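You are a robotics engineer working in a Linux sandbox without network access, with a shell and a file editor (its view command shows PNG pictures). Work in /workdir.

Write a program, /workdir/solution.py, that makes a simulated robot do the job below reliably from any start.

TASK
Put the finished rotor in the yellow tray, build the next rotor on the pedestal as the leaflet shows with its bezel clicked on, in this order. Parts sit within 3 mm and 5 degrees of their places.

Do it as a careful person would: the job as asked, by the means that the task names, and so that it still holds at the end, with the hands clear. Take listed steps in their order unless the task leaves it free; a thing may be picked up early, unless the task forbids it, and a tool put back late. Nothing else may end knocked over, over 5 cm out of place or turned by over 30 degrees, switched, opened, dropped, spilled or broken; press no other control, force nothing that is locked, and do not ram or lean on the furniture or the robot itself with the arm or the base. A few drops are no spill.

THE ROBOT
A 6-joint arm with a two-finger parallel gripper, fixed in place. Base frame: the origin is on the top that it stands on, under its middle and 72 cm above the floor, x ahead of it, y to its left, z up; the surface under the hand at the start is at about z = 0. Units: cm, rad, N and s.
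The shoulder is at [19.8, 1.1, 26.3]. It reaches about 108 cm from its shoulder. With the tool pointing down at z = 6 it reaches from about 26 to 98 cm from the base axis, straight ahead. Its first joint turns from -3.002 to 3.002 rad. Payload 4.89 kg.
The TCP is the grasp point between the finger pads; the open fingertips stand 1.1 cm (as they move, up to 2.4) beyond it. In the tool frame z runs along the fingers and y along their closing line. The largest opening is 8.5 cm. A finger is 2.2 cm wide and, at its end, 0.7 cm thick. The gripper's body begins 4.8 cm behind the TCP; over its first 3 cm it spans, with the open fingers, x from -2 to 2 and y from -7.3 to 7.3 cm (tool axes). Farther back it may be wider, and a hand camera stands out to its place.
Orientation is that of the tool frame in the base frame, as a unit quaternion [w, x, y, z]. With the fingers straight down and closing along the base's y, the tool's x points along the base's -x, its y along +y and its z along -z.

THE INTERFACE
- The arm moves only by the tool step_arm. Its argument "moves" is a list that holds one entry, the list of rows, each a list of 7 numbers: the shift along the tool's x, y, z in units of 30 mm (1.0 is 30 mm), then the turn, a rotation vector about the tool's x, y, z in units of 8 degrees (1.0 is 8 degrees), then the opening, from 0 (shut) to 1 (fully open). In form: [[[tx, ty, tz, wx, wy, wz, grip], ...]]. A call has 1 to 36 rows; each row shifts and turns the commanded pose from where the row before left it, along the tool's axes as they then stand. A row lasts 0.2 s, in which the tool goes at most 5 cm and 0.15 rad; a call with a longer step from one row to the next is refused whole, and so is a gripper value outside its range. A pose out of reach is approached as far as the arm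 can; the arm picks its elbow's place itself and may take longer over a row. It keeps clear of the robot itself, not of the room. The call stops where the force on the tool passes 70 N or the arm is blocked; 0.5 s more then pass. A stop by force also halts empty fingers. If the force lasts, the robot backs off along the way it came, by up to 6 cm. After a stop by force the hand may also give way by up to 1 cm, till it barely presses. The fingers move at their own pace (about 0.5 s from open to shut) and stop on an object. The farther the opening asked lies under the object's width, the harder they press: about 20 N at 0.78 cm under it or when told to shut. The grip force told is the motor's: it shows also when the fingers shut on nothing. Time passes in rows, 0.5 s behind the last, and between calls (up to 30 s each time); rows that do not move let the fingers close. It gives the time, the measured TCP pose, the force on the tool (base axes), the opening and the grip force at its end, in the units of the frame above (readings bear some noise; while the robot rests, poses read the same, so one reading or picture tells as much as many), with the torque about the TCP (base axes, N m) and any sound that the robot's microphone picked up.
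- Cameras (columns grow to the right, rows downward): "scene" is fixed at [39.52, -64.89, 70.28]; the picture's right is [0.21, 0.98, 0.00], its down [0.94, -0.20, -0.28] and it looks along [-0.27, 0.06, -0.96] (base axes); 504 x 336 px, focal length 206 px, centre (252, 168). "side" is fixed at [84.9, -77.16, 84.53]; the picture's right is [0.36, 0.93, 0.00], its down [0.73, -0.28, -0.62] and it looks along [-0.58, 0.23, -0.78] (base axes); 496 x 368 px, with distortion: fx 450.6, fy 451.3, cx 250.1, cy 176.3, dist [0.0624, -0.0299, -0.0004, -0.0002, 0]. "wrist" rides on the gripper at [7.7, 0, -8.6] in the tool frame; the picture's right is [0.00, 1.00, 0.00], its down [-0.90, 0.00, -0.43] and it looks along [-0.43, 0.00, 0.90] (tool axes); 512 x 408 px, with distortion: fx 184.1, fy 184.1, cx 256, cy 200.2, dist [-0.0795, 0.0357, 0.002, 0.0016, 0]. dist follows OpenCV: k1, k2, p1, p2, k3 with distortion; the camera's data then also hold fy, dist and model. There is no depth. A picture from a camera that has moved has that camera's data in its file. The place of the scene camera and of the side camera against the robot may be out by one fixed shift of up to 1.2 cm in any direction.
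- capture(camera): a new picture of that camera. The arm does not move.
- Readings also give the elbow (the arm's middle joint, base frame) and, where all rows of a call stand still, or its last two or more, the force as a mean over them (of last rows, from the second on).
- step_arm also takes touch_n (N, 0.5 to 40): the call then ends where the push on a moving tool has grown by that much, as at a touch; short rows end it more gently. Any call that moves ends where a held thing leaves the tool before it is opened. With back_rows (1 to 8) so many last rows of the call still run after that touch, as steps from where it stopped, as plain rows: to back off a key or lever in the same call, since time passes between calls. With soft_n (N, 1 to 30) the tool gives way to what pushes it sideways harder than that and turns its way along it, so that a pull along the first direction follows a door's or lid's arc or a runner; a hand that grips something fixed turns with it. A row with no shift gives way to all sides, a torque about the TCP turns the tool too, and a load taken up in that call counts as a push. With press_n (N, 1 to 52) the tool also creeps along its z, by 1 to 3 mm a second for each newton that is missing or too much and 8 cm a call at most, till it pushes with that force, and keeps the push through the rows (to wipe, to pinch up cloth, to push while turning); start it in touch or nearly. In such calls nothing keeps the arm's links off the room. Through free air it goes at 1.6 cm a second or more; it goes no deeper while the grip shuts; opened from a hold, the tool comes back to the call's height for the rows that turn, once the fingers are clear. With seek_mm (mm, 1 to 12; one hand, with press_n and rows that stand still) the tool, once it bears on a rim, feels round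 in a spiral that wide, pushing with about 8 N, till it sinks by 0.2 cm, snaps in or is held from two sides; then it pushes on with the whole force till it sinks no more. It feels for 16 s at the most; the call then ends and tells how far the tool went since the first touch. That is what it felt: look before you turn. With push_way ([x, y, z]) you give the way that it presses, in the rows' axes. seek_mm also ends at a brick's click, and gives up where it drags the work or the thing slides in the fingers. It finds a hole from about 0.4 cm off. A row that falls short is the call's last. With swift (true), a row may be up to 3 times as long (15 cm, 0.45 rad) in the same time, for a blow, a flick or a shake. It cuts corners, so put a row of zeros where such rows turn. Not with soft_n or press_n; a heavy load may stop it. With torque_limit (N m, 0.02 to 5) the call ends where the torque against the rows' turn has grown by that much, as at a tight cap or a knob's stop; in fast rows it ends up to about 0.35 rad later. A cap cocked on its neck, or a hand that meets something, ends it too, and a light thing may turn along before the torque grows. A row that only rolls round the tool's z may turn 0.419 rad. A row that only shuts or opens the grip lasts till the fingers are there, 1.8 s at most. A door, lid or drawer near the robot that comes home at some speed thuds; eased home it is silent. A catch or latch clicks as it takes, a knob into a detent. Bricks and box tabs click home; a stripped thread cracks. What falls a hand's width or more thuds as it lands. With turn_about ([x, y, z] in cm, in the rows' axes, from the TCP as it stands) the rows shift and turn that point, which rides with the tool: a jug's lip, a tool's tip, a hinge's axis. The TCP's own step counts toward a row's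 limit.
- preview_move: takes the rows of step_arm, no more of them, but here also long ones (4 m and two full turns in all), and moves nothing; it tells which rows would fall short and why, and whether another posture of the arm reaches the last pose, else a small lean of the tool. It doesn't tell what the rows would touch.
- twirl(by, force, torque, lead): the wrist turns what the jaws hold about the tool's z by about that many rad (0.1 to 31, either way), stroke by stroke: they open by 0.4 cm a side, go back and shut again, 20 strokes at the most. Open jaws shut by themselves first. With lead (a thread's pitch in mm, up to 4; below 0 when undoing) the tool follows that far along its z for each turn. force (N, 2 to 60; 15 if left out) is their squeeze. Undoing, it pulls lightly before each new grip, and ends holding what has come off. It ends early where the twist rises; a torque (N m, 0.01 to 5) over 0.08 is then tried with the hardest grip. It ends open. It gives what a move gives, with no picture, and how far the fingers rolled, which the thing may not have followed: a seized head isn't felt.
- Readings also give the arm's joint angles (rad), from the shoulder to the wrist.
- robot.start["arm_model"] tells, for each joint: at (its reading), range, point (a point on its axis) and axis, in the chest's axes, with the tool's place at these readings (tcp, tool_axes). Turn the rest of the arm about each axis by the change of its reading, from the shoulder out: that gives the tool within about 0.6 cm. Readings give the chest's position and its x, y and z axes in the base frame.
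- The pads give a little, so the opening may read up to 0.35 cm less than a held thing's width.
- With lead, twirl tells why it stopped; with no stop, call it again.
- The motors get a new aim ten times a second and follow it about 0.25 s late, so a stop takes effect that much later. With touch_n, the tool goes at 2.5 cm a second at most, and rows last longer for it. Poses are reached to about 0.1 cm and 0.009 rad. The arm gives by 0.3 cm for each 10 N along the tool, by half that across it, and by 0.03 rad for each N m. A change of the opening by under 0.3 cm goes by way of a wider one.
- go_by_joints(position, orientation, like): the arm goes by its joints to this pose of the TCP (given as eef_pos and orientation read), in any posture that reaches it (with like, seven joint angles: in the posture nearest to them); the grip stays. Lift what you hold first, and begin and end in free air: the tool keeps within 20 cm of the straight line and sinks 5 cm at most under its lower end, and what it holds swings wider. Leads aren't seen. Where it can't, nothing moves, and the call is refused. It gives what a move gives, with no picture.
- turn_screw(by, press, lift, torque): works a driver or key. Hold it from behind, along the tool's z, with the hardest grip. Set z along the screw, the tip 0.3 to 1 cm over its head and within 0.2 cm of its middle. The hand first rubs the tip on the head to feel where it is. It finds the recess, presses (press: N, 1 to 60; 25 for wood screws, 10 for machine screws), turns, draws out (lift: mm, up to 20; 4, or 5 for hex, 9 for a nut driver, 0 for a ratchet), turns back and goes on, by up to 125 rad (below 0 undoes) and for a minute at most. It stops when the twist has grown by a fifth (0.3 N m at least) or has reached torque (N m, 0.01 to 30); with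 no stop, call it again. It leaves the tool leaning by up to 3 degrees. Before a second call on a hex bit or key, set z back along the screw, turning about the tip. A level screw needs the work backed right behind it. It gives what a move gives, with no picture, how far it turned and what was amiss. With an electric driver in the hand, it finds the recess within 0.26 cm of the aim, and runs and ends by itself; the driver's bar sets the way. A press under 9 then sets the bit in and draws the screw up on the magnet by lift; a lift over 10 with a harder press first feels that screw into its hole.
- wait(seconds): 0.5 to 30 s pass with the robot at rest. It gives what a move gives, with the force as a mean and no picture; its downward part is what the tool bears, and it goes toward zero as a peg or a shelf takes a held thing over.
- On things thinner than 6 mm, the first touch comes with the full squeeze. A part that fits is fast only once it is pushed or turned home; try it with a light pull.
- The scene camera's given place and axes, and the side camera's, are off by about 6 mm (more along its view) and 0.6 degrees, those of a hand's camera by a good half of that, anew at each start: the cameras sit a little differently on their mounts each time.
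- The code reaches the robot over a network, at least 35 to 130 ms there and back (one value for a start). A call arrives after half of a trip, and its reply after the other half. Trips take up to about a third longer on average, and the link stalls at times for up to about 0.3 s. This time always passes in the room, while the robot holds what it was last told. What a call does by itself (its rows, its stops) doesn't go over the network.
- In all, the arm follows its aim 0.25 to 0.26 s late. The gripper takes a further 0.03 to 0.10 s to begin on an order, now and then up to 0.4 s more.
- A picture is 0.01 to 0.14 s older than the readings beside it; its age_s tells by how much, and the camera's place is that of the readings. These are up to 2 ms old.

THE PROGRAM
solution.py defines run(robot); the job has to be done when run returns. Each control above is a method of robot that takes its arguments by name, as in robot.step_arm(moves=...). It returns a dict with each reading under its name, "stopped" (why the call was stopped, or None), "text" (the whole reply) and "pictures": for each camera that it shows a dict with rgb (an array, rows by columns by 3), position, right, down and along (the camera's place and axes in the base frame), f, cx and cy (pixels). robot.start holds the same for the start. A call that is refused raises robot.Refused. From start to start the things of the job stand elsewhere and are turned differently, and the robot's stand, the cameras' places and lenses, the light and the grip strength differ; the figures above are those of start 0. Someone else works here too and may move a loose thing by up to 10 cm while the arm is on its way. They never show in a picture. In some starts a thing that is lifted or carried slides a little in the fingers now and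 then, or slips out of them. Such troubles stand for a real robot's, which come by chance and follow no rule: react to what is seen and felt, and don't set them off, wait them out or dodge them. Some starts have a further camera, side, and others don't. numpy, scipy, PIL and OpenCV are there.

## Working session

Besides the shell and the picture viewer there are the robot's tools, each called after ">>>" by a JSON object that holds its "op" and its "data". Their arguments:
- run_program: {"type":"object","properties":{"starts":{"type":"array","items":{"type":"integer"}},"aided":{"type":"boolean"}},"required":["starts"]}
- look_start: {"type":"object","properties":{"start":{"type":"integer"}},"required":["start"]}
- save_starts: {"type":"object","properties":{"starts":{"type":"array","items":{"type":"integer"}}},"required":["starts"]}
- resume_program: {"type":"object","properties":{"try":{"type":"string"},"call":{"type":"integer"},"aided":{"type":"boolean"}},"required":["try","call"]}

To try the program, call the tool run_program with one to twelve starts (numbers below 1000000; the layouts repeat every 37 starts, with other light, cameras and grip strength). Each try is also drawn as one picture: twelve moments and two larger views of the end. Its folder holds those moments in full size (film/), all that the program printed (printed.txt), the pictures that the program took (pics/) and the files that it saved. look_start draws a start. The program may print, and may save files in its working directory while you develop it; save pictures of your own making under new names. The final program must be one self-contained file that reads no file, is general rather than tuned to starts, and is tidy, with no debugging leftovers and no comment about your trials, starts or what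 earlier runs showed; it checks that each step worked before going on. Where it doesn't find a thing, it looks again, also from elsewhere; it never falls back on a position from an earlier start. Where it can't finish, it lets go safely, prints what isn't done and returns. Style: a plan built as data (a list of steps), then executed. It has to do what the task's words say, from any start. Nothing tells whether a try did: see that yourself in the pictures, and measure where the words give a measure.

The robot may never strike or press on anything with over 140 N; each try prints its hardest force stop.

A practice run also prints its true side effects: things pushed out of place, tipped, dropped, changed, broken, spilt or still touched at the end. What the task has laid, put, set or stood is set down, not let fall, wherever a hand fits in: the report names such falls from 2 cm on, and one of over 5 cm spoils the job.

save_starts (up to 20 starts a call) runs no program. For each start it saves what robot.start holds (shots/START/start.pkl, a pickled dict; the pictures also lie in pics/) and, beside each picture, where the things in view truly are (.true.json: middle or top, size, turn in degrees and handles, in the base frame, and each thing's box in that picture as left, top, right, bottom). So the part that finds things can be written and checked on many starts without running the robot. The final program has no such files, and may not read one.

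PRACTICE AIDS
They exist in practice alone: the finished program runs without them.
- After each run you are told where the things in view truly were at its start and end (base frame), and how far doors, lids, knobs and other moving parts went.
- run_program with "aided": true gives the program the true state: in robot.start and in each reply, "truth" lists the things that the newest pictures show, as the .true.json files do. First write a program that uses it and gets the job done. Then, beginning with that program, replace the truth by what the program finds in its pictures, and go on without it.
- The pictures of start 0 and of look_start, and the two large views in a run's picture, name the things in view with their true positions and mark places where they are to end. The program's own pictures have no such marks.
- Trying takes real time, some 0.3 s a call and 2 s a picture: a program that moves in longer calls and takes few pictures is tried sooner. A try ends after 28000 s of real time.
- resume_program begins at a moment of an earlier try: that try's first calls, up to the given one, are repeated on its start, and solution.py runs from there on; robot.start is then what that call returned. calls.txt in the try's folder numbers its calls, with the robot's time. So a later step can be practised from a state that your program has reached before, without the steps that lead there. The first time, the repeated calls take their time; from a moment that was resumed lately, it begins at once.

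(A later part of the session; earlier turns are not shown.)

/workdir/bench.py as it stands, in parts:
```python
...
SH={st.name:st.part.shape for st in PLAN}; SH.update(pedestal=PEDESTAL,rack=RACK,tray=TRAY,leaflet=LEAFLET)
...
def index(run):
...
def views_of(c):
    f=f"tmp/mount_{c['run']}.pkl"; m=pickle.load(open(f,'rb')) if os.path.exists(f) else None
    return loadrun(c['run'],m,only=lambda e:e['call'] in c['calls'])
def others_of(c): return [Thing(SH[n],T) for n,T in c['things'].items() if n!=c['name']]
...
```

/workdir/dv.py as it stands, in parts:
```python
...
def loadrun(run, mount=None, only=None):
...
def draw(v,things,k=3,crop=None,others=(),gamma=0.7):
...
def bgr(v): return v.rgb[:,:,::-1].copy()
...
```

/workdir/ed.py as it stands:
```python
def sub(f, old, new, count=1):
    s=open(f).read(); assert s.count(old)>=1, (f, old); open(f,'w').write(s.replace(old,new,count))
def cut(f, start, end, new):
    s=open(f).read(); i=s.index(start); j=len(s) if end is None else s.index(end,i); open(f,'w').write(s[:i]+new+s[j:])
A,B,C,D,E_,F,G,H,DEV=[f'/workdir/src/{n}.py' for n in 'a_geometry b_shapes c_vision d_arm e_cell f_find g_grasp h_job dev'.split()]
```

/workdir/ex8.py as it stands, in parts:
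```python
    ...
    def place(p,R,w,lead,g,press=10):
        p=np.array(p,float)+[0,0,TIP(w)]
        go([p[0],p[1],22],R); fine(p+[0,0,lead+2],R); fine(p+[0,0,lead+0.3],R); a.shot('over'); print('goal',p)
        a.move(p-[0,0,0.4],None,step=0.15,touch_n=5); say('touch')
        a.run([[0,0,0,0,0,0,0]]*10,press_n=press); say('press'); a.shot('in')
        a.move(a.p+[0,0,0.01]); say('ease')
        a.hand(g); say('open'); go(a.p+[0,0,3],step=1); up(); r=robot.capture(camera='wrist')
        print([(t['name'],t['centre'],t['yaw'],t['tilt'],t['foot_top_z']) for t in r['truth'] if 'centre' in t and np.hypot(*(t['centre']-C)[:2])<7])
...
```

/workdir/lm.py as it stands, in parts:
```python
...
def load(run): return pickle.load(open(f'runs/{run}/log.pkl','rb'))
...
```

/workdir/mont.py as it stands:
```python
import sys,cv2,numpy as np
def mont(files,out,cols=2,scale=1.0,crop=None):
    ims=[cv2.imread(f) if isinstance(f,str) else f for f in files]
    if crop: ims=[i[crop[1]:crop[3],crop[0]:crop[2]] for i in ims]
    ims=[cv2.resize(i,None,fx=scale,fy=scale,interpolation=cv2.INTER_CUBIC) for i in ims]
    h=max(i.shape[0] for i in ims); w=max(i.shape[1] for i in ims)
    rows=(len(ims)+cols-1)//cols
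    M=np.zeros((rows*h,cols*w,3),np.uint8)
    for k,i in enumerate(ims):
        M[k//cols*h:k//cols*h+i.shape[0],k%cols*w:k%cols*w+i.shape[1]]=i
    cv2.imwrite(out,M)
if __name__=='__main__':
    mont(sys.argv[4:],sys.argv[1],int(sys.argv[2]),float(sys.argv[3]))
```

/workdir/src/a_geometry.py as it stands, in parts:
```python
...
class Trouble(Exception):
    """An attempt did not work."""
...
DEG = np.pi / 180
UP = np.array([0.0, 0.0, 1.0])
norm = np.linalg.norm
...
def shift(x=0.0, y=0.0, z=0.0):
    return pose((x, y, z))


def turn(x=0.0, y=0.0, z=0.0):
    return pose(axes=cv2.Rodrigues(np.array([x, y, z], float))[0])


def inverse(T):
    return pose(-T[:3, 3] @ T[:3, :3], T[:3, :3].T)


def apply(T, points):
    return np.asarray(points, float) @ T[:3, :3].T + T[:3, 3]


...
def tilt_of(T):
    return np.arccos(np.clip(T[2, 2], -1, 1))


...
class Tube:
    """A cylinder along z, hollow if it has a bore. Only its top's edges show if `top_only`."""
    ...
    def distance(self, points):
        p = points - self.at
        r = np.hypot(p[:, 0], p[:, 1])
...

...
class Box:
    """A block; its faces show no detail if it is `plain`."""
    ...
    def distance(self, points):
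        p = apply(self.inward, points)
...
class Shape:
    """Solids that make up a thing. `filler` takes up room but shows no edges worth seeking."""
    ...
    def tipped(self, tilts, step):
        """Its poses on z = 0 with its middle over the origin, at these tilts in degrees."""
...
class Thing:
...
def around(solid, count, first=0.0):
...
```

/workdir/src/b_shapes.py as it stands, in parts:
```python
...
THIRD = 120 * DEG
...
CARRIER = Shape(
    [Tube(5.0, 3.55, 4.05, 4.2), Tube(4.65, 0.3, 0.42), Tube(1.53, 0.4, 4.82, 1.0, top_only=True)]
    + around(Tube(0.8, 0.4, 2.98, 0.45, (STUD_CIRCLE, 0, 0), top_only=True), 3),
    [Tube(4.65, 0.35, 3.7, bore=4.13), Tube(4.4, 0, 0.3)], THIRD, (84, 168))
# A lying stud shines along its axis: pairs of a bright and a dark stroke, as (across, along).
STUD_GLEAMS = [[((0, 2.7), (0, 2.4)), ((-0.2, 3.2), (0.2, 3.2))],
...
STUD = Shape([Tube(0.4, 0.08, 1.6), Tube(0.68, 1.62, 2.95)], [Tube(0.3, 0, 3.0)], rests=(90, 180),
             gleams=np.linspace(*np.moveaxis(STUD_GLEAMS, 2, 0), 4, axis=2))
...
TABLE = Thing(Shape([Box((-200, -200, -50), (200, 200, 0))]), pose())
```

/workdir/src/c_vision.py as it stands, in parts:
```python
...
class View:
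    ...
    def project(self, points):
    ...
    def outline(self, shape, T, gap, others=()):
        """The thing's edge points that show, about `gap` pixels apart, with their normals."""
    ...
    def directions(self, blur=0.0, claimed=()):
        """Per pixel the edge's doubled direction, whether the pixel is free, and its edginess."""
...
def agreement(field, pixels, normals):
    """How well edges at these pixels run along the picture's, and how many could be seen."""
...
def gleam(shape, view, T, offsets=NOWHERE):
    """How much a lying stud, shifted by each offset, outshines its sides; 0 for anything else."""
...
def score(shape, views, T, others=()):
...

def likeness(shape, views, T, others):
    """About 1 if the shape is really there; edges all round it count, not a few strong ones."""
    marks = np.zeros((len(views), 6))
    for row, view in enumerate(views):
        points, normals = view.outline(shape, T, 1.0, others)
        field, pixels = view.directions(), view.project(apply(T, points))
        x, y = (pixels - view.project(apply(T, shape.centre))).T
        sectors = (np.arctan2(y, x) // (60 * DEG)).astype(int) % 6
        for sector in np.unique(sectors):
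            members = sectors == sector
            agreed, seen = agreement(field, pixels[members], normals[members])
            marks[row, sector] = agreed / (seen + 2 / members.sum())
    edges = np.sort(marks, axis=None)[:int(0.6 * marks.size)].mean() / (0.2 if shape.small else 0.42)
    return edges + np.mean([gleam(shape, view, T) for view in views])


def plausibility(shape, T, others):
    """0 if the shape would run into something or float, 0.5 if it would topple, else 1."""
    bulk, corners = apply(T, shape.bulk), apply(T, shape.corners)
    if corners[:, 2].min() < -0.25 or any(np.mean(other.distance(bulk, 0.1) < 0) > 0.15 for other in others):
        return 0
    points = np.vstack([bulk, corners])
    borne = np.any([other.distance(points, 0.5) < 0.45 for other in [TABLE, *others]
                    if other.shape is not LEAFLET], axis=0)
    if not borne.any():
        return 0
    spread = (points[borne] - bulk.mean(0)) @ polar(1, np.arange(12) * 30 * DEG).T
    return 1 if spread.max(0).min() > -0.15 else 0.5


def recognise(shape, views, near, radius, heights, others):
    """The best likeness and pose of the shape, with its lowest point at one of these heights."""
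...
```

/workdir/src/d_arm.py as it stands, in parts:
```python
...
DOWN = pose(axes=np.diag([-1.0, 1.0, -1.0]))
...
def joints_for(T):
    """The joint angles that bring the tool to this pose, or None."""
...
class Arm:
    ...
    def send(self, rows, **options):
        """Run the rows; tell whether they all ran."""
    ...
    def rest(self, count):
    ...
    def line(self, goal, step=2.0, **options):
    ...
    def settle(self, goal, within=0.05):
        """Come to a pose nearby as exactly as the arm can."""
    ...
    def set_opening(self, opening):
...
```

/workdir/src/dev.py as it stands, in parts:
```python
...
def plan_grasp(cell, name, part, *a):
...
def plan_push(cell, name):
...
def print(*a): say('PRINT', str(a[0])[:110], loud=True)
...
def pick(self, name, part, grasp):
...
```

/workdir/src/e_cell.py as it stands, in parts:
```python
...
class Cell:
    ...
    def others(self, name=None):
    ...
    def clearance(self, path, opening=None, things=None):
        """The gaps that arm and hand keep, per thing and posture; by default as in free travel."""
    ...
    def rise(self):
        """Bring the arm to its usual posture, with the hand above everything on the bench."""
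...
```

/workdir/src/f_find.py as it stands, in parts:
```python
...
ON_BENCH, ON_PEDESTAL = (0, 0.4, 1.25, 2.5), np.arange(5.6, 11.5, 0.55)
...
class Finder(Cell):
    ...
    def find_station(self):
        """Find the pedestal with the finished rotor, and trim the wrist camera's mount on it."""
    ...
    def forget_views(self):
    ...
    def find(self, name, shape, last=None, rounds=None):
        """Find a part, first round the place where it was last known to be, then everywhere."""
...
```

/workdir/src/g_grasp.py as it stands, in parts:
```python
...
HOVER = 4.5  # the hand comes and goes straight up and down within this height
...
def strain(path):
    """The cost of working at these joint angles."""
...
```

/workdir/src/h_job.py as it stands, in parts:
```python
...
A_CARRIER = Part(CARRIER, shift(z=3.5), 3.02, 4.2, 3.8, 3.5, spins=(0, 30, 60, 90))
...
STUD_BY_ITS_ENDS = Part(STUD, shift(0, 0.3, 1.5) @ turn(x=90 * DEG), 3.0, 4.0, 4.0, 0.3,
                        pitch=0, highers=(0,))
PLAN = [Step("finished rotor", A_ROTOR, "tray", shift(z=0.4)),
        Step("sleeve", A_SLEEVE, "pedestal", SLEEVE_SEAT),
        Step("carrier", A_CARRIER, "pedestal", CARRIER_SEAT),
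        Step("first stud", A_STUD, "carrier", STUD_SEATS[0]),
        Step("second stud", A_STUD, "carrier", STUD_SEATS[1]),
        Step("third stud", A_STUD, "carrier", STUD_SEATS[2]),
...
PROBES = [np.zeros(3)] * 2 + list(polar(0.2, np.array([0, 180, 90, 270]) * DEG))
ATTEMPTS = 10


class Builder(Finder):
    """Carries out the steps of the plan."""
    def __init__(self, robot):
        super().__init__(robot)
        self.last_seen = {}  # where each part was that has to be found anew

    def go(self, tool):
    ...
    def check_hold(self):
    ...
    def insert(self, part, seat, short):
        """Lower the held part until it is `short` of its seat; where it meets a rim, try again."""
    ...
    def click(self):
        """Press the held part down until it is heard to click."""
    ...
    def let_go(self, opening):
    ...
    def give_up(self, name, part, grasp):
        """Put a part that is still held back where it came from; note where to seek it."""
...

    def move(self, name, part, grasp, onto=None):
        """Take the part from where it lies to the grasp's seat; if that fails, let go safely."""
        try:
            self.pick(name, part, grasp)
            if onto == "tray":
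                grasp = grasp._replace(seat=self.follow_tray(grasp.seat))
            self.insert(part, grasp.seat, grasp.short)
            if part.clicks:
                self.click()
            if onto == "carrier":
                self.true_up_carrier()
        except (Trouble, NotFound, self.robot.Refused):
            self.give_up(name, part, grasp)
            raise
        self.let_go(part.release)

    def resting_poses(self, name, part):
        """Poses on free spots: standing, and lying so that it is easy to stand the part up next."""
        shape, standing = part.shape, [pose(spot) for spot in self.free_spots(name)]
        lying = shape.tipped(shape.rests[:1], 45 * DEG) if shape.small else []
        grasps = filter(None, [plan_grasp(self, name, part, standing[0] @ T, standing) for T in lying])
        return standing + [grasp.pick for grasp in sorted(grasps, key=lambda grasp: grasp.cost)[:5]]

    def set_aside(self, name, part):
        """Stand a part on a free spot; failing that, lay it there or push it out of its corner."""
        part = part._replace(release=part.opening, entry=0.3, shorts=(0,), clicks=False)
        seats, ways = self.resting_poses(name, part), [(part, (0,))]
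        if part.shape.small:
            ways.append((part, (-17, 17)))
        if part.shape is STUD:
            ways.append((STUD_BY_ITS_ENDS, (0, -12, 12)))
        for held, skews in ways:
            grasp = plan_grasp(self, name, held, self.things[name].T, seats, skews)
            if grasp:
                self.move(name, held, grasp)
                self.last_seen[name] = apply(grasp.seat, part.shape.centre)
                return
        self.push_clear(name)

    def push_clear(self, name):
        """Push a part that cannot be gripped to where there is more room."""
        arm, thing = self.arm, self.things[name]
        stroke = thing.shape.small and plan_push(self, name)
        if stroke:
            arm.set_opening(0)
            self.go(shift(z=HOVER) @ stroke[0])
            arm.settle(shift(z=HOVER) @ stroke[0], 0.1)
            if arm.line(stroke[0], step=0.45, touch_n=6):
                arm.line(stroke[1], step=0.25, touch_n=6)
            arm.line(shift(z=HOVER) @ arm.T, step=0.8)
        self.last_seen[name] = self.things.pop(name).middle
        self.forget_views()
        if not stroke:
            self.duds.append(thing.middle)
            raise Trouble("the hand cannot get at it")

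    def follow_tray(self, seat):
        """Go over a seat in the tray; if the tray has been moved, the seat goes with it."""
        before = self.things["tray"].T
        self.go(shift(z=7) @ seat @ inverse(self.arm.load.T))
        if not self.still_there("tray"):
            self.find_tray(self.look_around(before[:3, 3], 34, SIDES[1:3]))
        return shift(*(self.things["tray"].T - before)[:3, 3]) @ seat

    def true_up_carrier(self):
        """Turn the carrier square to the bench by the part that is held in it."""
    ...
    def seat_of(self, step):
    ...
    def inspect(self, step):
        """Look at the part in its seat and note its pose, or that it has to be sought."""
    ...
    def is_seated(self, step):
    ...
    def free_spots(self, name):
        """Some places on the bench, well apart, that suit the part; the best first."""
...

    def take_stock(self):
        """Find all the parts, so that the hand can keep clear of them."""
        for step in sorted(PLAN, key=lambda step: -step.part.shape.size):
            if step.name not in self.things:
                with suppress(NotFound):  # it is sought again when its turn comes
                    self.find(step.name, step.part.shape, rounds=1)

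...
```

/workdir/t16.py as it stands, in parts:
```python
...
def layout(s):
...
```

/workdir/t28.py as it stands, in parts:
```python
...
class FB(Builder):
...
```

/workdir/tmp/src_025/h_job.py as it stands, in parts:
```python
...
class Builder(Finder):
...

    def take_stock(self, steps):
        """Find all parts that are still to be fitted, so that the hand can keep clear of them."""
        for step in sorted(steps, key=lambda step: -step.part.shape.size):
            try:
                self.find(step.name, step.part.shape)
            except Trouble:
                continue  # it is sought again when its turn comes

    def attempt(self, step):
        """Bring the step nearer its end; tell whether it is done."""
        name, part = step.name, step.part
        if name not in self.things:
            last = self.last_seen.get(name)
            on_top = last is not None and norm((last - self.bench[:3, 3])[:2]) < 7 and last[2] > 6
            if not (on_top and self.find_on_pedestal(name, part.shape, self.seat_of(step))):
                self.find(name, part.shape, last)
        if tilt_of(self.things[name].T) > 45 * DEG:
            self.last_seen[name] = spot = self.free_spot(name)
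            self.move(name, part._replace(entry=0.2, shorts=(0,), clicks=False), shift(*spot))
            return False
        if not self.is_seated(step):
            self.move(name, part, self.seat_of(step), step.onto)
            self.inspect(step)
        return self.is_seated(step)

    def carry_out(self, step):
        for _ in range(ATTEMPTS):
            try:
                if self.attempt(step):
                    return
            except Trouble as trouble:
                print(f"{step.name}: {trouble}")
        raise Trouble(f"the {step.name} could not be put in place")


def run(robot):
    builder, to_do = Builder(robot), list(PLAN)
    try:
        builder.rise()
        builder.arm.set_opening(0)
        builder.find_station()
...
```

```bash
cd /workdir && python3 - <<'E'
exec(open('dv.py').read())
ims=[]
for run,lo,hi,c in (('034_start14',253,269,(17.7,-64.5,0.7)),('034_start24',295,311,(71.7,-29.1,8.1))):
    V=loadrun(run,None,only=lambda e:lo<e['call']<=hi)
    for v in V[:8]:
        u=v.project(np.array(c)); im=cv2.getRectSubPix(bgr(v),(110,110),tuple(map(float,u)))
        ims.append(cv2.resize((255*(im/255.)**0.65).astype(np.uint8),(300,300),interpolation=cv2.INTER_CUBIC))
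cv2.imwrite('tmp/a.png',np.vstack([np.hstack(ims[i:i+4]) for i in range(0,16,4)]))
E
```

```text
(no output)
```

View /workdir/tmp/a.png

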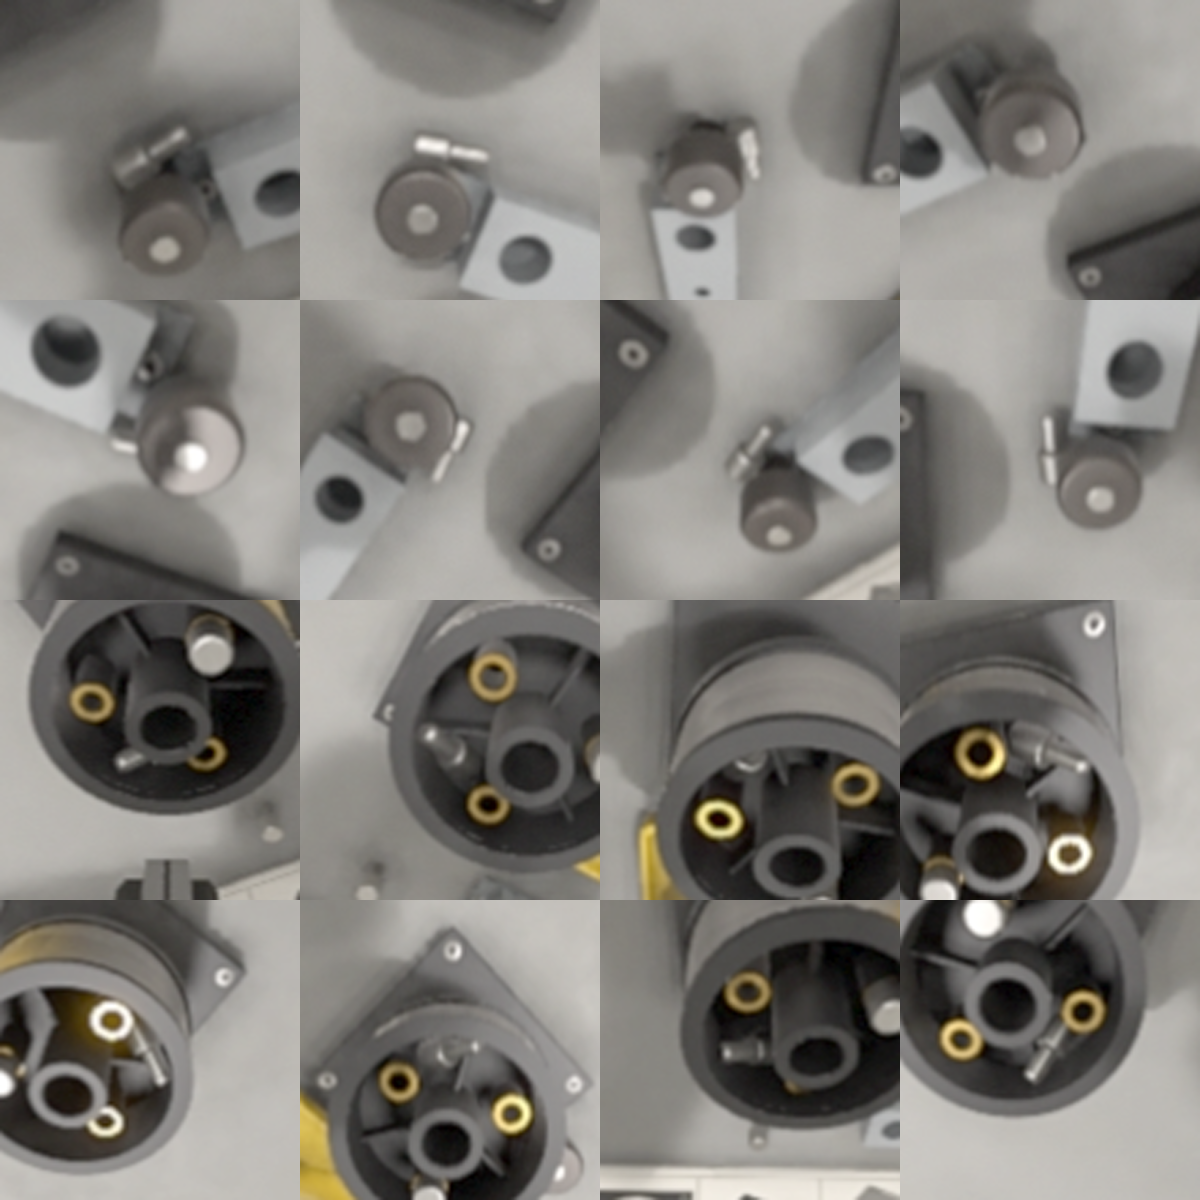

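```bash
cd /workdir && python3 - <<'E'
import glob,re,numpy as np
n=0;k=0
for f in sorted(glob.glob('runs/0[23]*/dev.txt')):
    L=open(f).read().split('\n'); st=[l for l in L if 'station at' in l]
    if not st: continue
    num=lambda s:np.array(re.findall(r'-?\d+\.?\d*',s),float)
    c=num(st[0].split('at')[2] if st[0].count('at')>2 else st[0].split(' at ')[1])[:2]
    c=num(st[0].split(' at ')[1])[:2]; n+=1; src=None
    for i,l in enumerate(L):
        if ' there ' in l and 'tray' not in l and ' at ' in l: src=num(l.split(' at ')[1])[:2]; nm=l.split('there ')[1].split(' [')[0]; k+=1
        if 'TROUBLE it has left' in l and not any('INJECT' in x for x in L[i-2:i]):
            p=num(l.split('hand')[1])
            print(f.split('/')[1],nm,l.split()[1],f'from src {np.linalg.norm(p[:2]-src):.1f} to ped {np.linalg.norm(p[:2]-c):.1f} z {p[2]} open {p[3]}')
print(n,k)
E
cat t42.py t43.py
```

```text
033_start14 hub pick from src 0.2 to ped 13.9 z 9.19 open 2.94
033_start14 hub pick from src 0.1 to ped 13.6 z 8.67 open 0.0
033_start14 hub insert from src 20.8 to ped 21.9 z 7.0 open 0.0
033_start20 sleeve insert from src 17.1 to ped 5.6 z 15.67 open 0.0
48 386
exec(open('bench.py').read().split("if __name__")[0])
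cv2.setNumThreads(1)
C=sorted([c for k in (0,1) for c in pickle.load(open(f'tmp/studs{k}.pkl','rb'))],key=lambda c:c['i'])
hard={75,165,231,60,387,303,17,11,294,80,427,335,64,94,229,262,22,239,66,201,112,58,92,90}
C=[c for c in C if c['kind']=='lying' or c['i'] in hard or (c['kind']=='up' and c['m']>0.5 and c['i']%3==0)][int(sys.argv[1])::2]
out=[]
for c in C:
    V=views_of(c); oth=others_of(c); t=time.time()
    m,T=recognise(STUD,V,c['p'],1.0+0.5*STUD.size,ON_BENCH,oth); tr=[t for t in c['near'] if 'stud' in t['name']]
    e=None if T is None or not tr else (apply(T,STUD.centre)-tr[0]['centre'])
    out.append((c['i'],c['kind'],c['m'],m,e,T,time.time()-t,tr[0]['tilt'] if tr else None))
pickle.dump(out,open(f'tmp/r{sys.argv[1]}.pkl','wb'))
import pickle,numpy as np
O=sorted([o for k in (0,1) for o in pickle.load(open(f'tmp/r{k}.pkl','rb'))],key=lambda o:o[0])
for kind in ('lying','up','none'):
    print(kind,' | '.join(f"{i} {m0:.2f}>{m:.2f}"+('' if e is None else f" e{np.linalg.norm(e):.2f}")+('' if T is None else (lambda a: '' if tl is not None and abs(a-tl)<4 else f" T{a:.0f}/{tl}")(np.degrees(np.arccos(np.clip(T[2,2],-1,1))))) for i,k,m0,m,e,T,t,tl in O if k==kind),'t',np.mean([o[6] for o in O if o[1]==kind]).round(1))
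```

```bash
cd /workdir && python3 - <<'E'
import glob,re,numpy as np
n=0;k=0
for f in sorted(glob.glob('runs/0*/dev.txt')):
    L=open(f).read().split('\n'); st=[l for l in L if 'station at' in l]
    if not st: continue
    num=lambda s:np.array(re.findall(r'-?\d+\.?\d*',s),float)
    c=num(st[0].split(' at ')[1])[:2]; n+=1; src=None
    for i,l in enumerate(L):
        if ' there ' in l and 'tray' not in l and ' at ' in l: src=num(l.split(' at ')[1])[:2]; nm=l.split('there ')[1].split(' [')[0]; k+=1
        if 'held thing left' in l and not any('INJECT' in x for x in L[i-2:i+3]):
            p=num(l[l.index('[',8):])
            print(f.split('/')[1],nm,re.search(r'row \d+',l).group(),f'from src {np.linalg.norm(p[:2]-src):.1f} to ped {np.linalg.norm(p[:2]-c):.1f} z {p[2]}')
print(n,k)
E
```

```text
024_start0 bezel row 7 from src 4.9 to ped 38.1 z 22.59
024_start9 third stud row 3 from src 0.3 to ped 2.4 z 13.22
025_start34 finished rotor row 3 from src 0.1 to ped 0.1 z 17.82
025_start5 carrier row 10 from src 20.0 to ped 1.4 z 19.89
025_start9 second stud row 8 from src 5.8 to ped 33.5 z 13.5
028_start1 first stud row 24 from src 6.5 to ped 30.8 z 14.02Traceback (most recent call last):
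  File "<stdin>", line 11, in <module>
ValueError: substring not found
```

```bash
cd /workdir && python3 - <<'E'
import glob,re,numpy as np
n=0;k=0
for f in sorted(glob.glob('runs/0*/dev.txt')):
    L=open(f).read().split('\n'); st=[l for l in L if 'station at' in l]
    if not st: continue
    num=lambda s:np.array(re.findall(r'-?\d+\.?\d*',s),float)
    c=num(st[0].split(' at ')[1])[:2]; n+=1; src=None
    for i,l in enumerate(L):
        if ' there ' in l and 'tray' not in l and ' at ' in l: src=num(l.split(' at ')[1])[:2]; nm=l.split('there ')[1].split(' [')[0]; k+=1
        if 'held thing left' in l and '[' in l[8:] and not any('INJECT' in x for x in L[i-2:i+3]):
            p=num(l[l.index('[',8):])
            print(f.split('/')[1],nm,re.search(r'row \d+',l).group(),f'from src {np.linalg.norm(p[:2]-src):.1f} to ped {np.linalg.norm(p[:2]-c):.1f} z {p[2]}')
print(n,k)
E
```

```text
024_start0 bezel row 7 from src 4.9 to ped 38.1 z 22.59
024_start9 third stud row 3 from src 0.3 to ped 2.4 z 13.22
025_start34 finished rotor row 3 from src 0.1 to ped 0.1 z 17.82
025_start5 carrier row 10 from src 20.0 to ped 1.4 z 19.89
025_start9 second stud row 8 from src 5.8 to ped 33.5 z 13.5
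028_start1 first stud row 24 from src 6.5 to ped 30.8 z 14.02
028_start1 second stud row 11 from src 6.7 to ped 10.7 z 11.0
030_start34 second stud row 8 from src 11.7 to ped 33.3 z 11.91
030_start34 second stud row 1 from src 0.6 to ped 38.0 z 3.5
031_start16 hub row 8 from src 13.8 to ped 0.3 z 19.49
033_start14 hub row 3 from src 0.1 to ped 13.6 z 8.67
033_start14 hub row 28 from src 20.8 to ped 21.9 z 7.0
033_start20 sleeve row 10 from src 17.1 to ped 5.6 z 15.67
48 386
```

```bash
cd /workdir && cat bench.py | head -40; ls -la tmp/studs*.pkl; (python3 t42.py 0 &  python3 t42.py 1; wait); python3 t43.py
```

```text
# index of close-up groups in runs
exec(open('dv.py').read())
SH={st.name:st.part.shape for st in PLAN}; SH.update(pedestal=PEDESTAL,rack=RACK,tray=TRAY,leaflet=LEAFLET)
def tool_of(e):
    w,*xyz=e['orientation']; return pose(e['eef_pos'],Rotation.from_quat([*xyz,w]).as_matrix())
def index(run):
    log=pickle.load(open(f'runs/{run}/log.pkl','rb')); out=[]; i=0
    while i<len(log)-3:
        g=log[i:i+4]
        if all(e['tag'].startswith('find ') and e['tag']==g[0]['tag'] for e in g):
            S=[tool_of(e)@CAMERA@turn(x=12*DEG) for e in g]; A=[np.eye(3)-np.outer(s[:3,2],s[:3,2]) for s in S]
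            p=np.linalg.lstsq(np.vstack(A),np.concatenate([a@s[:3,3] for a,s in zip(A,S)]),rcond=None)[0]
            if max(norm(a@(p-s[:3,3])) for a,s in zip(A,S))<0.7 and p[2]>0.8:
                tt={(t['name'],tuple(t['centre'])):t for e in g for t in e['truth'] or [] if 'centre' in t}
                near=[t for t in tt.values() if norm(t['centre'][:2]-p[:2])<(2.6 if 'stud' in t['name'] or 'hub' in t['name'] else 5) and t['centre'][2]<6]
                out.append(dict(run=run,calls=[e['call'] for e in g],p=p,name=g[0]['tag'][5:],near=near,things=g[0]['things'])); i+=4; continue
        i+=1
    return out
def views_of(c):
    f=f"tmp/mount_{c['run']}.pkl"; m=pickle.load(open(f,'rb')) if os.path.exists(f) else None
    return loadrun(c['run'],m,only=lambda e:e['call'] in c['calls'])
def others_of(c): return [Thing(SH[n],T) for n,T in c['things'].items() if n!=c['name']]
if __name__=='__main__':
    C=[c for d in sorted(glob.glob('runs/02[4-9]_*')+glob.glob('runs/0[3-9]?_*')) if os.path.exists(d+'/log.pkl') and os.path.getsize(d+'/log.pkl')>1000 for c in index(d[5:])]
    pickle.dump(C,open('tmp/groups.pkl','wb'))
    from collections import Counter
    print(Counter((c['name'].split()[-1],tuple((t['name'].split()[-1],t['tilt']>20) for t in c['near'])) for c in C))
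-rw-r--r-- 1 agent agent 248322 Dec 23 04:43 tmp/studs0.pkl
-rw-r--r-- 1 agent agent 245929 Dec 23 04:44 tmp/studs1.pkl
lying 28 0.51>1.24 e0.06 | 40 0.59>1.29 e0.03 | 41 0.64>1.42 e0.03 | 57 0.40>0.71 e0.05 | 74 0.54>0.84 e0.11 | 84 0.05>0.52 e0.07 T111/116 | 102 0.41>0.58 e0.05 | 103 0.18>0.74 e0.05 | 127 0.57>1.27 e0.07 | 128 0.61>1.21 e0.07 | 129 0.22>1.27 e0.07 | 130 0.43>1.19 e0.06 | 136 0.52>0.31 e0.07 | 139 0.37>0.72 e0.04 | 144 0.55>0.96 e0.08 | 146 0.57>1.05 e0.10 | 154 0.63>1.15 e0.07 | 155 0.92>1.67 e0.06 | 156 0.49>1.12 e0.07 | 162 0.50>0.97 e0.04 | 166 0.55>0.94 e0.03 | 171 0.44>0.98 e0.05 | 177 0.97>0.97 e0.07 | 178 0.65>0.65 e0.09 | 179 0.40>0.77 e0.04 | 199 0.32>0.80 e0.06 | 202 0.41>0.82 e0.08 | 214 0.26>0.98 e0.08 | 220 0.40>1.06 e0.06 | 233 0.31>0.59 e0.07 | 234 0.35>0.74 e0.08 | 241 0.30>0.78 e0.06 | 242 0.38>0.72 e0.02 | 288 0.20>0.58 e0.10 | 289 0.25>0.63 e0.05 | 293 0.00>0.52 e0.09 | 305 0.20>0.87 e0.07 | 308 0.43>0.99 e0.12 | 323 0.25>0.75 e0.12 | 324 0.17>0.69 e0.10 | 327 0.13>0.47 e0.06 | 332 0.00>0.48 e0.16 | 333 0.39>0.76 e0.13 | 349 0.14>0.70 e0.09 | 352 0.42>1.07 e0.09 | 357 0.00>0.77 e0.17 | 358 0.19>0.58 e0.08 | 366 0.54>1.35 e0.04 | 367 0.72>1.48 e0.05 | 369 0.60>1.35 e0.03 | 370 0.72>1.40 e0.04 | 371 0.66>0.98 e0.04 | 374 0.60>1.09 e0.05 | 382 0.60>0.84 e0.04 | 383 0.37>0.84 e0.06 | 393 0.00>0.00 | 426 0.00>0.06 e3.03 T68/116 t 3.3
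up 0 1.74>1.74 e0.02 | 3 1.33>1.33 e0.08 | 21 1.88>1.88 e0.00 | 174 2.31>2.31 e0.06 | 252 1.03>1.03 e0.04 t 0.5
none 11 0.01>0.01 T43/None | 17 0.00>0.00 | 22 0.00>0.00 | 58 0.00>0.00 | 60 0.18>0.18 T134/None | 64 0.00>0.00 | 66 0.00>0.00 | 75 0.41>0.37 T90/None | 80 0.00>0.00 | 90 0.12>0.12 T143/None | 92 0.00>0.00 | 94 0.00>0.00 | 112 0.00>0.14 T90/None | 165 0.33>0.33 T133/None | 201 0.00>0.00 | 229 0.00>0.00 | 231 0.20>0.34 T88/None | 239 0.00>0.00 | 262 0.04>0.04 T180/None | 294 0.10>0.10 T28/None | 303 0.00>0.00 | 335 0.03>0.00 | 387 0.14>0.15 T154/None | 427 0.00>0.00 t 5.6
```

```bash
cd /workdir && cp src/c_vision.py tmp/c_vision_034.py && cat > t56.py <<'E'
exec(open('bench.py').read().split("if __name__")[0])
cv2.setNumThreads(1)
for run in ('034_start14','033_start23','031_start2','034_start24'):
    out=[]
    for c in index(run):
        tr=[t for t in c['near'] if 'stud' in t['name']]
        if 'stud' not in c['name'] or not tr: continue
        V=views_of(c); m,T=recognise(STUD,V,c['p'],1.0+0.5*STUD.size,ON_BENCH,others_of(c))
        if m<0.9: out.append(f"{c['calls'][0]}:{m:.2f}"+('' if T is None else f" e{norm(apply(T,STUD.centre)-tr[0]['centre']):.2f} T{tilt_of(T)/DEG:.0f}/{tr[0]['tilt']}"))
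    print(run,' | '.join(out),flush=True)
E
python3 t56.py > tmp/o1.txt & 
sleep 3; python3 - <<'E'
from ed import *
cut(C,"def likeness(","def plausibility",'''def likeness(shape, views, T, others):
    """About 1 if the shape is really there; edges all round it count, not a few strong ones.

    Up to a third of it may be hidden without loss.
    """
    marks, shown = [], np.zeros(len(views))
    for row, view in enumerate(views):
        points, normals = view.outline(shape, T, 1.0, others)
        field, pixels = view.directions(), view.project(apply(T, points))
        x, y = (pixels - view.project(apply(T, shape.centre))).T
        sectors = np.arctan2(y, x) // (60 * DEG) % 6
        for members in sectors == np.unique(sectors)[:, None]:
            agreed, seen = agreement(field, pixels[members], normals[members])
            if seen * members.sum() > 2:
                marks.append(agreed / (seen + 2 / members.sum()))
                shown[row] += 1
    marks = np.sort(marks + [0] * (4 * len(views) - len(marks)))
    shine = shown @ np.ravel([gleam(shape, view, T) for view in views]) / len(marks)
    return marks[:int(0.6 * len(marks))].mean() / (0.2 if shape.small else 0.42) + shine


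''')
E
python3 t56.py > tmp/o2.txt; wait; cat tmp/o1.txt tmp/o2.txt; (python3 t42.py 0 &  python3 t42.py 1; wait); python3 t43.py | sed -E 's/[0-9.]+>//g; s/ e0.0[0-9]//g'
```

```text
034_start14 255:0.38 e0.15 T90/90 | 319:0.27 e0.16 T80/90 | 351:0.00 | 375:0.10 e1.42 T180/0 | 421:0.04 e0.09 T90/90 | 441:0.06 e1.26 T172/0 | 457:0.19 e0.18 T94/90 | 538:0.00 e1.08 T149/0 | 546:0.12 e1.26 T171/0 | 602:0.23 e0.12 T78/90 | 618:0.03 e1.77 T0/0 | 658:0.22 e0.15 T90/90 | 699:0.00 | 715:0.00 | 747:0.44 e0.16 T90/90
033_start23 109:0.33 e0.27 T13/0 | 117:0.55 e0.07 T0/0
031_start2 106:0.62 e0.02 T0/0 | 114:0.61 e0.06 T0/0 | 320:0.28 e1.39 T157/0 | 328:0.62 e0.10 T0/0 | 510:0.71 e0.18 T90/90 | 552:0.37 e0.16 T90/90
034_start24 321:0.06 e1.13 T171/0 | 409:0.01 e1.14 T168/0 | 473:0.02 e1.19 T169/0 | 545:0.05 e1.03 T163/0
034_start14 255:0.50 e0.15 T90/90 | 319:0.42 e0.19 T87/90 | 351:0.00 e1.64 T139/0 | 375:0.16 e1.25 T169/0 | 421:0.11 e0.09 T90/90 | 441:0.10 e1.26 T172/0 | 457:0.33 e0.16 T90/90 | 538:0.09 e1.08 T149/0 | 546:0.25 e1.26 T171/0 | 602:0.47 e0.12 T78/90 | 618:0.06 e1.77 T0/0 | 658:0.38 e0.15 T90/90 | 699:0.01 e1.39 T163/0 | 715:0.00 | 747:0.65 e0.16 T90/90
033_start23 109:0.70 e0.03 T0/0
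031_start2 510:0.71 e0.18 T90/90 | 552:0.37 e0.16 T90/90
034_start24 321:0.20 e1.13 T171/0 | 409:0.10 e1.15 T168/0 | 473:0.15 e1.19 T169/0 | 545:0.17 e1.21 T171/0
lying 28 1.24 | 40 1.29 | 41 1.42 | 57 0.86 | 74 0.84 e0.11 | 84 0.95 T111/116 | 102 0.59 e0.11 | 103 0.76 | 127 1.27 | 128 1.21 | 129 1.27 | 130 1.19 | 136 0.31 | 139 0.72 | 144 0.96 | 146 1.05 e0.10 | 154 1.15 | 155 1.66 | 156 1.12 | 162 0.97 | 166 0.94 | 171 0.98 | 177 1.29 | 178 0.87 e0.10 | 179 1.06 | 199 0.80 | 202 0.82 | 214 0.98 | 220 1.06 | 233 0.59 | 234 0.74 | 241 0.86 | 242 0.72 | 288 0.78 e0.10 | 289 0.80 | 293 0.66 | 305 0.87 | 308 0.99 e0.12 | 323 0.84 e0.12 | 324 0.83 e0.10 | 327 0.75 | 332 0.60 e0.16 | 333 0.93 e0.13 | 349 0.74 | 352 1.10 | 357 0.83 e0.17 | 358 0.65 | 366 1.35 | 367 1.48 | 369 1.35 | 370 1.40 | 371 0.98 | 374 1.09 | 382 0.78 | 383 0.79 | 393 0.00 | 426 0.04 e3.03 T68/116 t 2.8
up 0 1.74 | 3 1.33 | 21 1.88 | 174 2.31 | 252 1.47 t 0.5
none 11 0.03 T43/None | 17 0.00 | 22 0.00 | 58 0.00 | 60 0.18 T134/None | 64 0.00 | 66 0.00 | 75 0.55 T90/None | 80 0.00 | 90 0.12 T143/None | 92 0.00 | 94 0.00 | 112 0.00 | 165 0.33 T133/None | 201 0.00 | 229 0.00 | 231 0.33 T88/None | 239 0.00 | 262 0.04 T180/None | 294 0.10 T28/None | 303 0.00 | 335 0.27 T128/None | 387 0.15 T154/None | 427 0.04 T46/None t 5.8
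```

```bash
cd /workdir && python3 - <<'E'
exec(open('bench.py').read().split("if __name__")[0])
C=sorted([c for k in (0,1) for c in pickle.load(open(f'tmp/studs{k}.pkl','rb'))],key=lambda c:c['i'])
O={o[0]:o for k in (0,1) for o in pickle.load(open(f'tmp/r{k}.pkl','rb'))}
rows=[]
for c in C:
    if c['i'] in (75,335):
        print(c['run'],c['calls'],list(c['things']))
        rows.append(np.hstack([draw(v,[(STUD,O[c['i']][5])],3,40,others_of(c)) for v in views_of(c)]))
cv2.imwrite('tmp/a.png',np.vstack(rows))
E
```

```text
025_start9 [251, 253, 255, 257] ['pedestal', 'leaflet', 'rack', 'tray', 'finished rotor', 'bezel', 'hub', 'third stud', 'sleeve', 'carrier', 'first stud']
028_start5 [756, 758, 760, 762] ['pedestal', 'leaflet', 'rack', 'tray', 'bezel', 'hub', 'third stud', 'finished rotor', 'sleeve', 'carrier', 'first stud']
```

View /workdir/tmp/a.png

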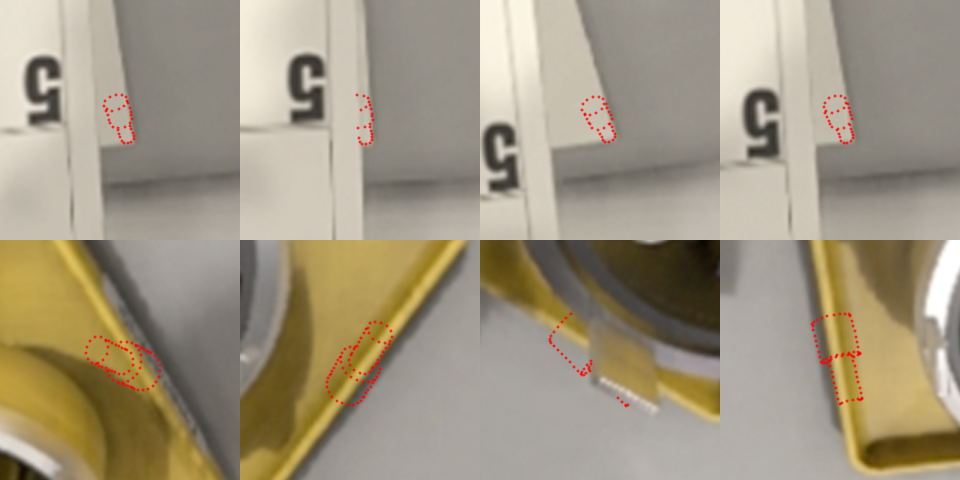

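```bash
cd /workdir && python3 - <<'E'
exec(open('bench.py').read().split("if __name__")[0])
V=loadrun('034_start24',None,only=lambda e:295<e['call']<=311); th=V[0].e['things']; Tc=th['carrier']
oth=[Thing(SH[n],T) for n,T in th.items()]
for h in np.arange(1.0,3.1,0.2):
    rib=Shape(around(Box((1.6,-0.1,h-0.05),(4.1,0.1,h)),3,60*DEG)); print(f'{h:.1f} {score(rib,V,Tc,oth):.3f}',end=' | ')
print()
for V4 in (V[:4],V):
    t=time.time(); m,T=recognise(STUD,V4,np.array([71.7,-29.1,8.1]),0.8,ON_PEDESTAL,oth); print(m,apply(T,STUD.centre),tilt_of(T)/DEG,plausibility(STUD,T,oth),time.time()-t)
E
```

```text
1.0 0.140 | 1.2 0.155 | 1.4 0.220 | 1.6 0.287 | 1.8 0.313 | 2.0 0.259 | 2.2 0.165 | 2.4 0.080 | 2.6 0.033 | 2.8 0.040 | 3.0 0.029 | 
0.7624836123382486 [ 71.685 -29.101   8.241] 119.6062069608333 1 5.9230756759643555
0.49004986788041693 [ 71.564 -29.086   8.111] 117.33702295657926 1 11.444730281829834
```

```bash
cd /workdir && mkdir -p tmp/src_034 && cp src/*.py tmp/src_034/ && python3 - <<'E'
from ed import *
sub(B,"    [Tube(4.65, 0.35, 3.7, bore=4.13), Tube(4.4, 0, 0.3)], THIRD, (84, 168))",
"    [Tube(4.65, 0.35, 3.7, bore=4.13), Tube(4.4, 0, 0.3)]\n    + around(Box((1.5, -0.1, 0.4), (4.15, 0.1, 1.75)), 3, 60 * DEG), THIRD, (84, 168))")
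sub(H,"ATTEMPTS = 10\n","ATTEMPTS, POURINGS = 12, 3\n")
sub(H,"        self.last_seen = {}  # where each part was that has to be found anew\n",
"        self.to_do, self.pourings = list(PLAN), 0\n        self.last_seen = {}  # where each part was that has to be found anew\n")
cut(H,"    def move(self, name, part, grasp, onto=None):","    def resting_poses",'''    def move(self, name, part, grasp, onto=None, tipped=None):
        """Take the part from where it lies to the grasp's seat; if that fails, let go safely."""
        try:
            self.pick(name, part, grasp)
            if tipped is not None:
                self.tip(tipped)
            if onto == "tray":
                grasp = grasp._replace(seat=self.follow_tray(grasp.seat))
            self.insert(part, grasp.seat, grasp.short)
            if part.clicks:
                self.click()
            if onto == "carrier":
                self.true_up_carrier()
        except (Trouble, NotFound, self.robot.Refused):
            self.give_up(name, part, grasp)
            raise
        self.let_go(part.release)

''')
cut(H,"    def set_aside(self, name, part):","    def follow_tray",'''    def set_aside(self, name, part):
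        """Stand a part on a free spot, or else lay it there; tell whether there was a way to."""
        part = part._replace(release=part.opening, entry=0.3, shorts=(0,), clicks=False)
        seats, ways = self.resting_poses(name, part), [(part, (0,))]
        if part.shape.small:
            ways.append((part, (-17, 17)))
        if part.shape is STUD:
            ways.append((STUD_BY_ITS_ENDS, (0, -12, 12)))
        for held, skews in ways:
            grasp = plan_grasp(self, name, held, self.things[name].T, seats, skews)
            if grasp:
                self.move(name, held, grasp)
                self.last_seen[name] = apply(grasp.seat, part.shape.centre)
                return True
        return False

    def make_room(self, name):
        """Set aside a loose part that stands close to this one; tell whether there was one."""
        middle = self.things[name].middle[None]
        return any(self.set_aside(step.name, step.part) for step in self.to_do[1:]
                   if step.name in self.things and self.things[step.name].distance(middle) < 4)

    def push_clear(self, name):
        """Push a small part to where there is more room; tell whether there was a way to."""
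        arm, stroke = self.arm, self.things[name].shape.small and plan_push(self, name)
        if stroke:
            arm.set_opening(0)
            self.go(shift(z=HOVER) @ stroke[0])
            arm.settle(shift(z=HOVER) @ stroke[0], 0.1)
            if arm.line(stroke[0], step=0.45, touch_n=6):
                arm.line(stroke[1], step=0.25, touch_n=6)
            arm.line(shift(z=HOVER) @ arm.T, step=0.8)
            self.last_seen[name] = self.things.pop(name).middle
            self.forget_views()
        return bool(stroke)

    def pour_out(self, name):
        """If the part has fallen into the carrier, empty that over a free spot and seat it again."""
        inside = [step for step in PLAN if step.onto == "carrier" and step.name in self.things
                  and norm((self.things[step.name].middle - self.bench[:3, 3])[:2]) < 4.5]
        if name not in [step.name for step in inside] or self.pourings >= POURINGS:
            return False
        spot = self.free_spots("carrier")[0]
        grasp = plan_grasp(self, "carrier", A_CARRIER, self.things["carrier"].T,
                           shift(*spot + 1.6 * UP) @ CARRIER.tipped([135], 25 * DEG))
        if not grasp:
            return False
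        self.pourings += 1
        self.to_do = [step for step in PLAN if step.name == "carrier" or step in inside + self.to_do]
        for step in inside:
            del self.things[step.name]
            self.last_seen[step.name] = spot
        self.move("carrier", A_CARRIER, grasp._replace(seat=grasp.pick), tipped=grasp.seat)
        for step in self.to_do[:len(inside) + 1]:
            with suppress(Trouble):
                self.inspect(step)
        self.last_seen.update({step.name: spot for step in inside})
        return True

    def tip(self, tipped):
        """Turn the held carrier over into this pose, low over the bench, so that it empties."""
        arm, axis = self.arm, np.cross(tipped[:3, 2], UP)
        middle = shift(*apply(tipped, CARRIER.centre))
        tool = tipped @ inverse(arm.load.T)
        level = middle @ turn(*80 * DEG * axis / norm(axis)) @ inverse(middle) @ tool
        self.go(level)
        arm.line(tool, step=1.0)
        arm.send(arm.rest(6))
        arm.line(shift(z=3) @ tool, step=1.0)
        arm.line(shift(z=4) @ level)
        self.check_hold()

    def work_free(self, name, part):
        """Bring a part that cannot go straight to its seat into a better place."""
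        if not (self.set_aside(name, part) or self.make_room(name) or self.pour_out(name)
                or self.push_clear(name)):
            self.last_seen[name] = self.things.pop(name).middle
            self.duds.append(self.last_seen[name])
            self.forget_views()
            raise Trouble("the hand cannot get at it")

''')
cut(H,"    def take_stock(self):",None,'''    def take_stock(self, steps):
        """Find the parts of these steps, so that the hand can keep clear of them."""
        for step in sorted(steps, key=lambda step: -step.part.shape.size):
            if step.name not in self.things:
                with suppress(NotFound):  # it is sought again when its turn comes
                    self.find(step.name, step.part.shape, self.last_seen.get(step.name), rounds=1)

    def look_over(self):
        self.arm.set_opening(0)
        self.find_station()
        self.take_stock(PLAN)
        return True

    def advance(self):
        """Bring the next step nearer its end; tell whether it is done."""
        step = name, part, onto, _ = self.to_do[0]
        if name not in self.things:
            self.find(name, part.shape, self.last_seen.get(name))
        if self.is_seated(step):
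            return True
        T = self.things[name].T
        grasp = tilt_of(T) < 6 * DEG and plan_grasp(self, name, part, T, [self.seat_of(step)])
        if grasp:
            self.move(name, part, grasp, onto)
            self.inspect(step)
            return self.is_seated(step)
        self.work_free(name, part)
        self.take_stock(step for step in self.to_do if step.name in self.last_seen)
        return False

    def persist(self, subject, attempt):
        """Repeat an attempt until it works."""
        for _ in range(ATTEMPTS):
            try:
                if attempt():
                    return
            except (Trouble, self.robot.Refused) as trouble:
                print(f"{subject}: {trouble}")
                self.rise()
        raise Trouble(f"no success with the {subject}")


def run(robot):
    builder = Builder(robot)
    try:
        builder.rise()
        builder.persist("bench", builder.look_over)
        while builder.to_do:
            builder.persist(builder.to_do[0].name, builder.advance)
            builder.to_do.pop(0)
    except (Trouble, NotFound, robot.Refused) as trouble:
        print(f"Stopped: {trouble}. Not done: {', '.join(step.name for step in builder.to_do)}.")
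    builder.rise()
''')
E
cat > t57.py <<'E'
exec(open('t49.py').read().split("if __name__=='__main__':\n    rng")[0])
rng=np.random.default_rng(int(sys.argv[1]))
for s in eval(sys.argv[2]):
    b=FB(layout(s)); k=rng.integers(3,6)
    for st in PLAN[:k]: b.things[st.name]=Thing(st.part.shape,b.things[st.onto].T@st.seat)
    C=b.things['carrier'].T; b.things[PLAN[k].name]=Thing(STUD,C@turn(z=rng.integers(3)*THIRD+60*DEG)@shift(3.2,0.2,1.8)@turn(x=rng.choice([-1,1])*120*DEG)@shift(z=-1.5))
    t=time.time(); spot=b.free_spots('carrier')[0]
    g=plan_grasp(b,'carrier',A_CARRIER,C,shift(*spot+1.6*UP)@CARRIER.tipped([135],25*DEG))
    if not g: print(s,k,'NONE',round(time.time()-t)); continue
    axis=np.cross(g.seat[:3,2],UP); m=shift(*apply(g.seat,CARRIER.centre)); tool=g.seat@g.grip
    arc=[joints_for(m@turn(*a*DEG*axis/norm(axis))@inverse(m)@tool) for a in range(0,81,10)]
    print(s,k,f'c{g.cost-8*135*DEG:.1f} {tilt_of(g.pick@g.grip@DOWN)/DEG:.0f}/{tilt_of(tool@DOWN)/DEG:.0f} camup {tool[2,0]:.1f} strain {strain(arc):.1f}', strain(arc)<np.inf and f"clear {b.clearance(arc,3,[TABLE]+b.others('carrier')).min():.1f} jump {np.abs(np.diff(arc,axis=0)).max():.2f}",f't{time.time()-t:.0f}',flush=True)
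E
(timeout 400 python3 t57.py 1 'range(0,37,4)' > tmp/o1.txt 2>&1 &) ; timeout 400 python3 t57.py 3 'range(1,37,4)' > tmp/o2.txt 2>&1; sleep 20; cat tmp/o1.txt tmp/o2.txt
```

```text
0 4 c4.5 60/75 camup 1.0 strain 0.0 clear 1.7 jump 0.24 t8
4 5 c6.7 60/80 camup 0.9 strain 0.0 clear 0.7 jump 0.18 t6
8 5 NONE 5
12 3 c5.1 60/75 camup 1.0 strain 0.6 clear 1.7 jump 0.33 t7
16 3 c6.5 60/80 camup 0.9 strain 0.0 clear 0.7 jump 0.27 t7
20 4 c4.3 60/75 camup 1.0 strain 0.0 clear 1.7 jump 0.23 t7
24 3 c4.9 60/75 camup 1.0 strain 0.0 clear 1.7 jump 0.23 t7
28 5 NONE 5
32 5 NONE 5
36 5 c6.7 60/80 camup 0.9 strain 0.0 clear 0.7 jump 0.18 t5
1 5 c7.9 60/80 camup 0.9 strain 0.0 clear 0.7 jump 0.27 t5
5 3 c5.6 60/80 camup 0.9 strain 0.0 clear 0.7 jump 0.17 t7
9 5 c6.7 60/80 camup 0.9 strain 0.0 clear 0.7 jump 0.20 t6
13 3 c4.6 60/75 camup 1.0 strain 0.0 clear 1.7 jump 0.26 t7
17 4 c4.7 60/75 camup 1.0 strain 0.0 clear 0.7 jump 0.26 t7
21 3 c6.5 60/80 camup 0.9 strain 0.0 clear 0.7 jump 0.27 t7
25 3 c4.7 60/75 camup 1.0 strain 0.0 clear 1.7 jump 0.26 t7
29 4 c4.5 60/75 camup 1.0 strain 0.0 clear 1.7 jump 0.24 t7
33 4 c5.1 60/75 camup 1.0 strain 0.0 clear 1.7 jump 0.27 t7
```

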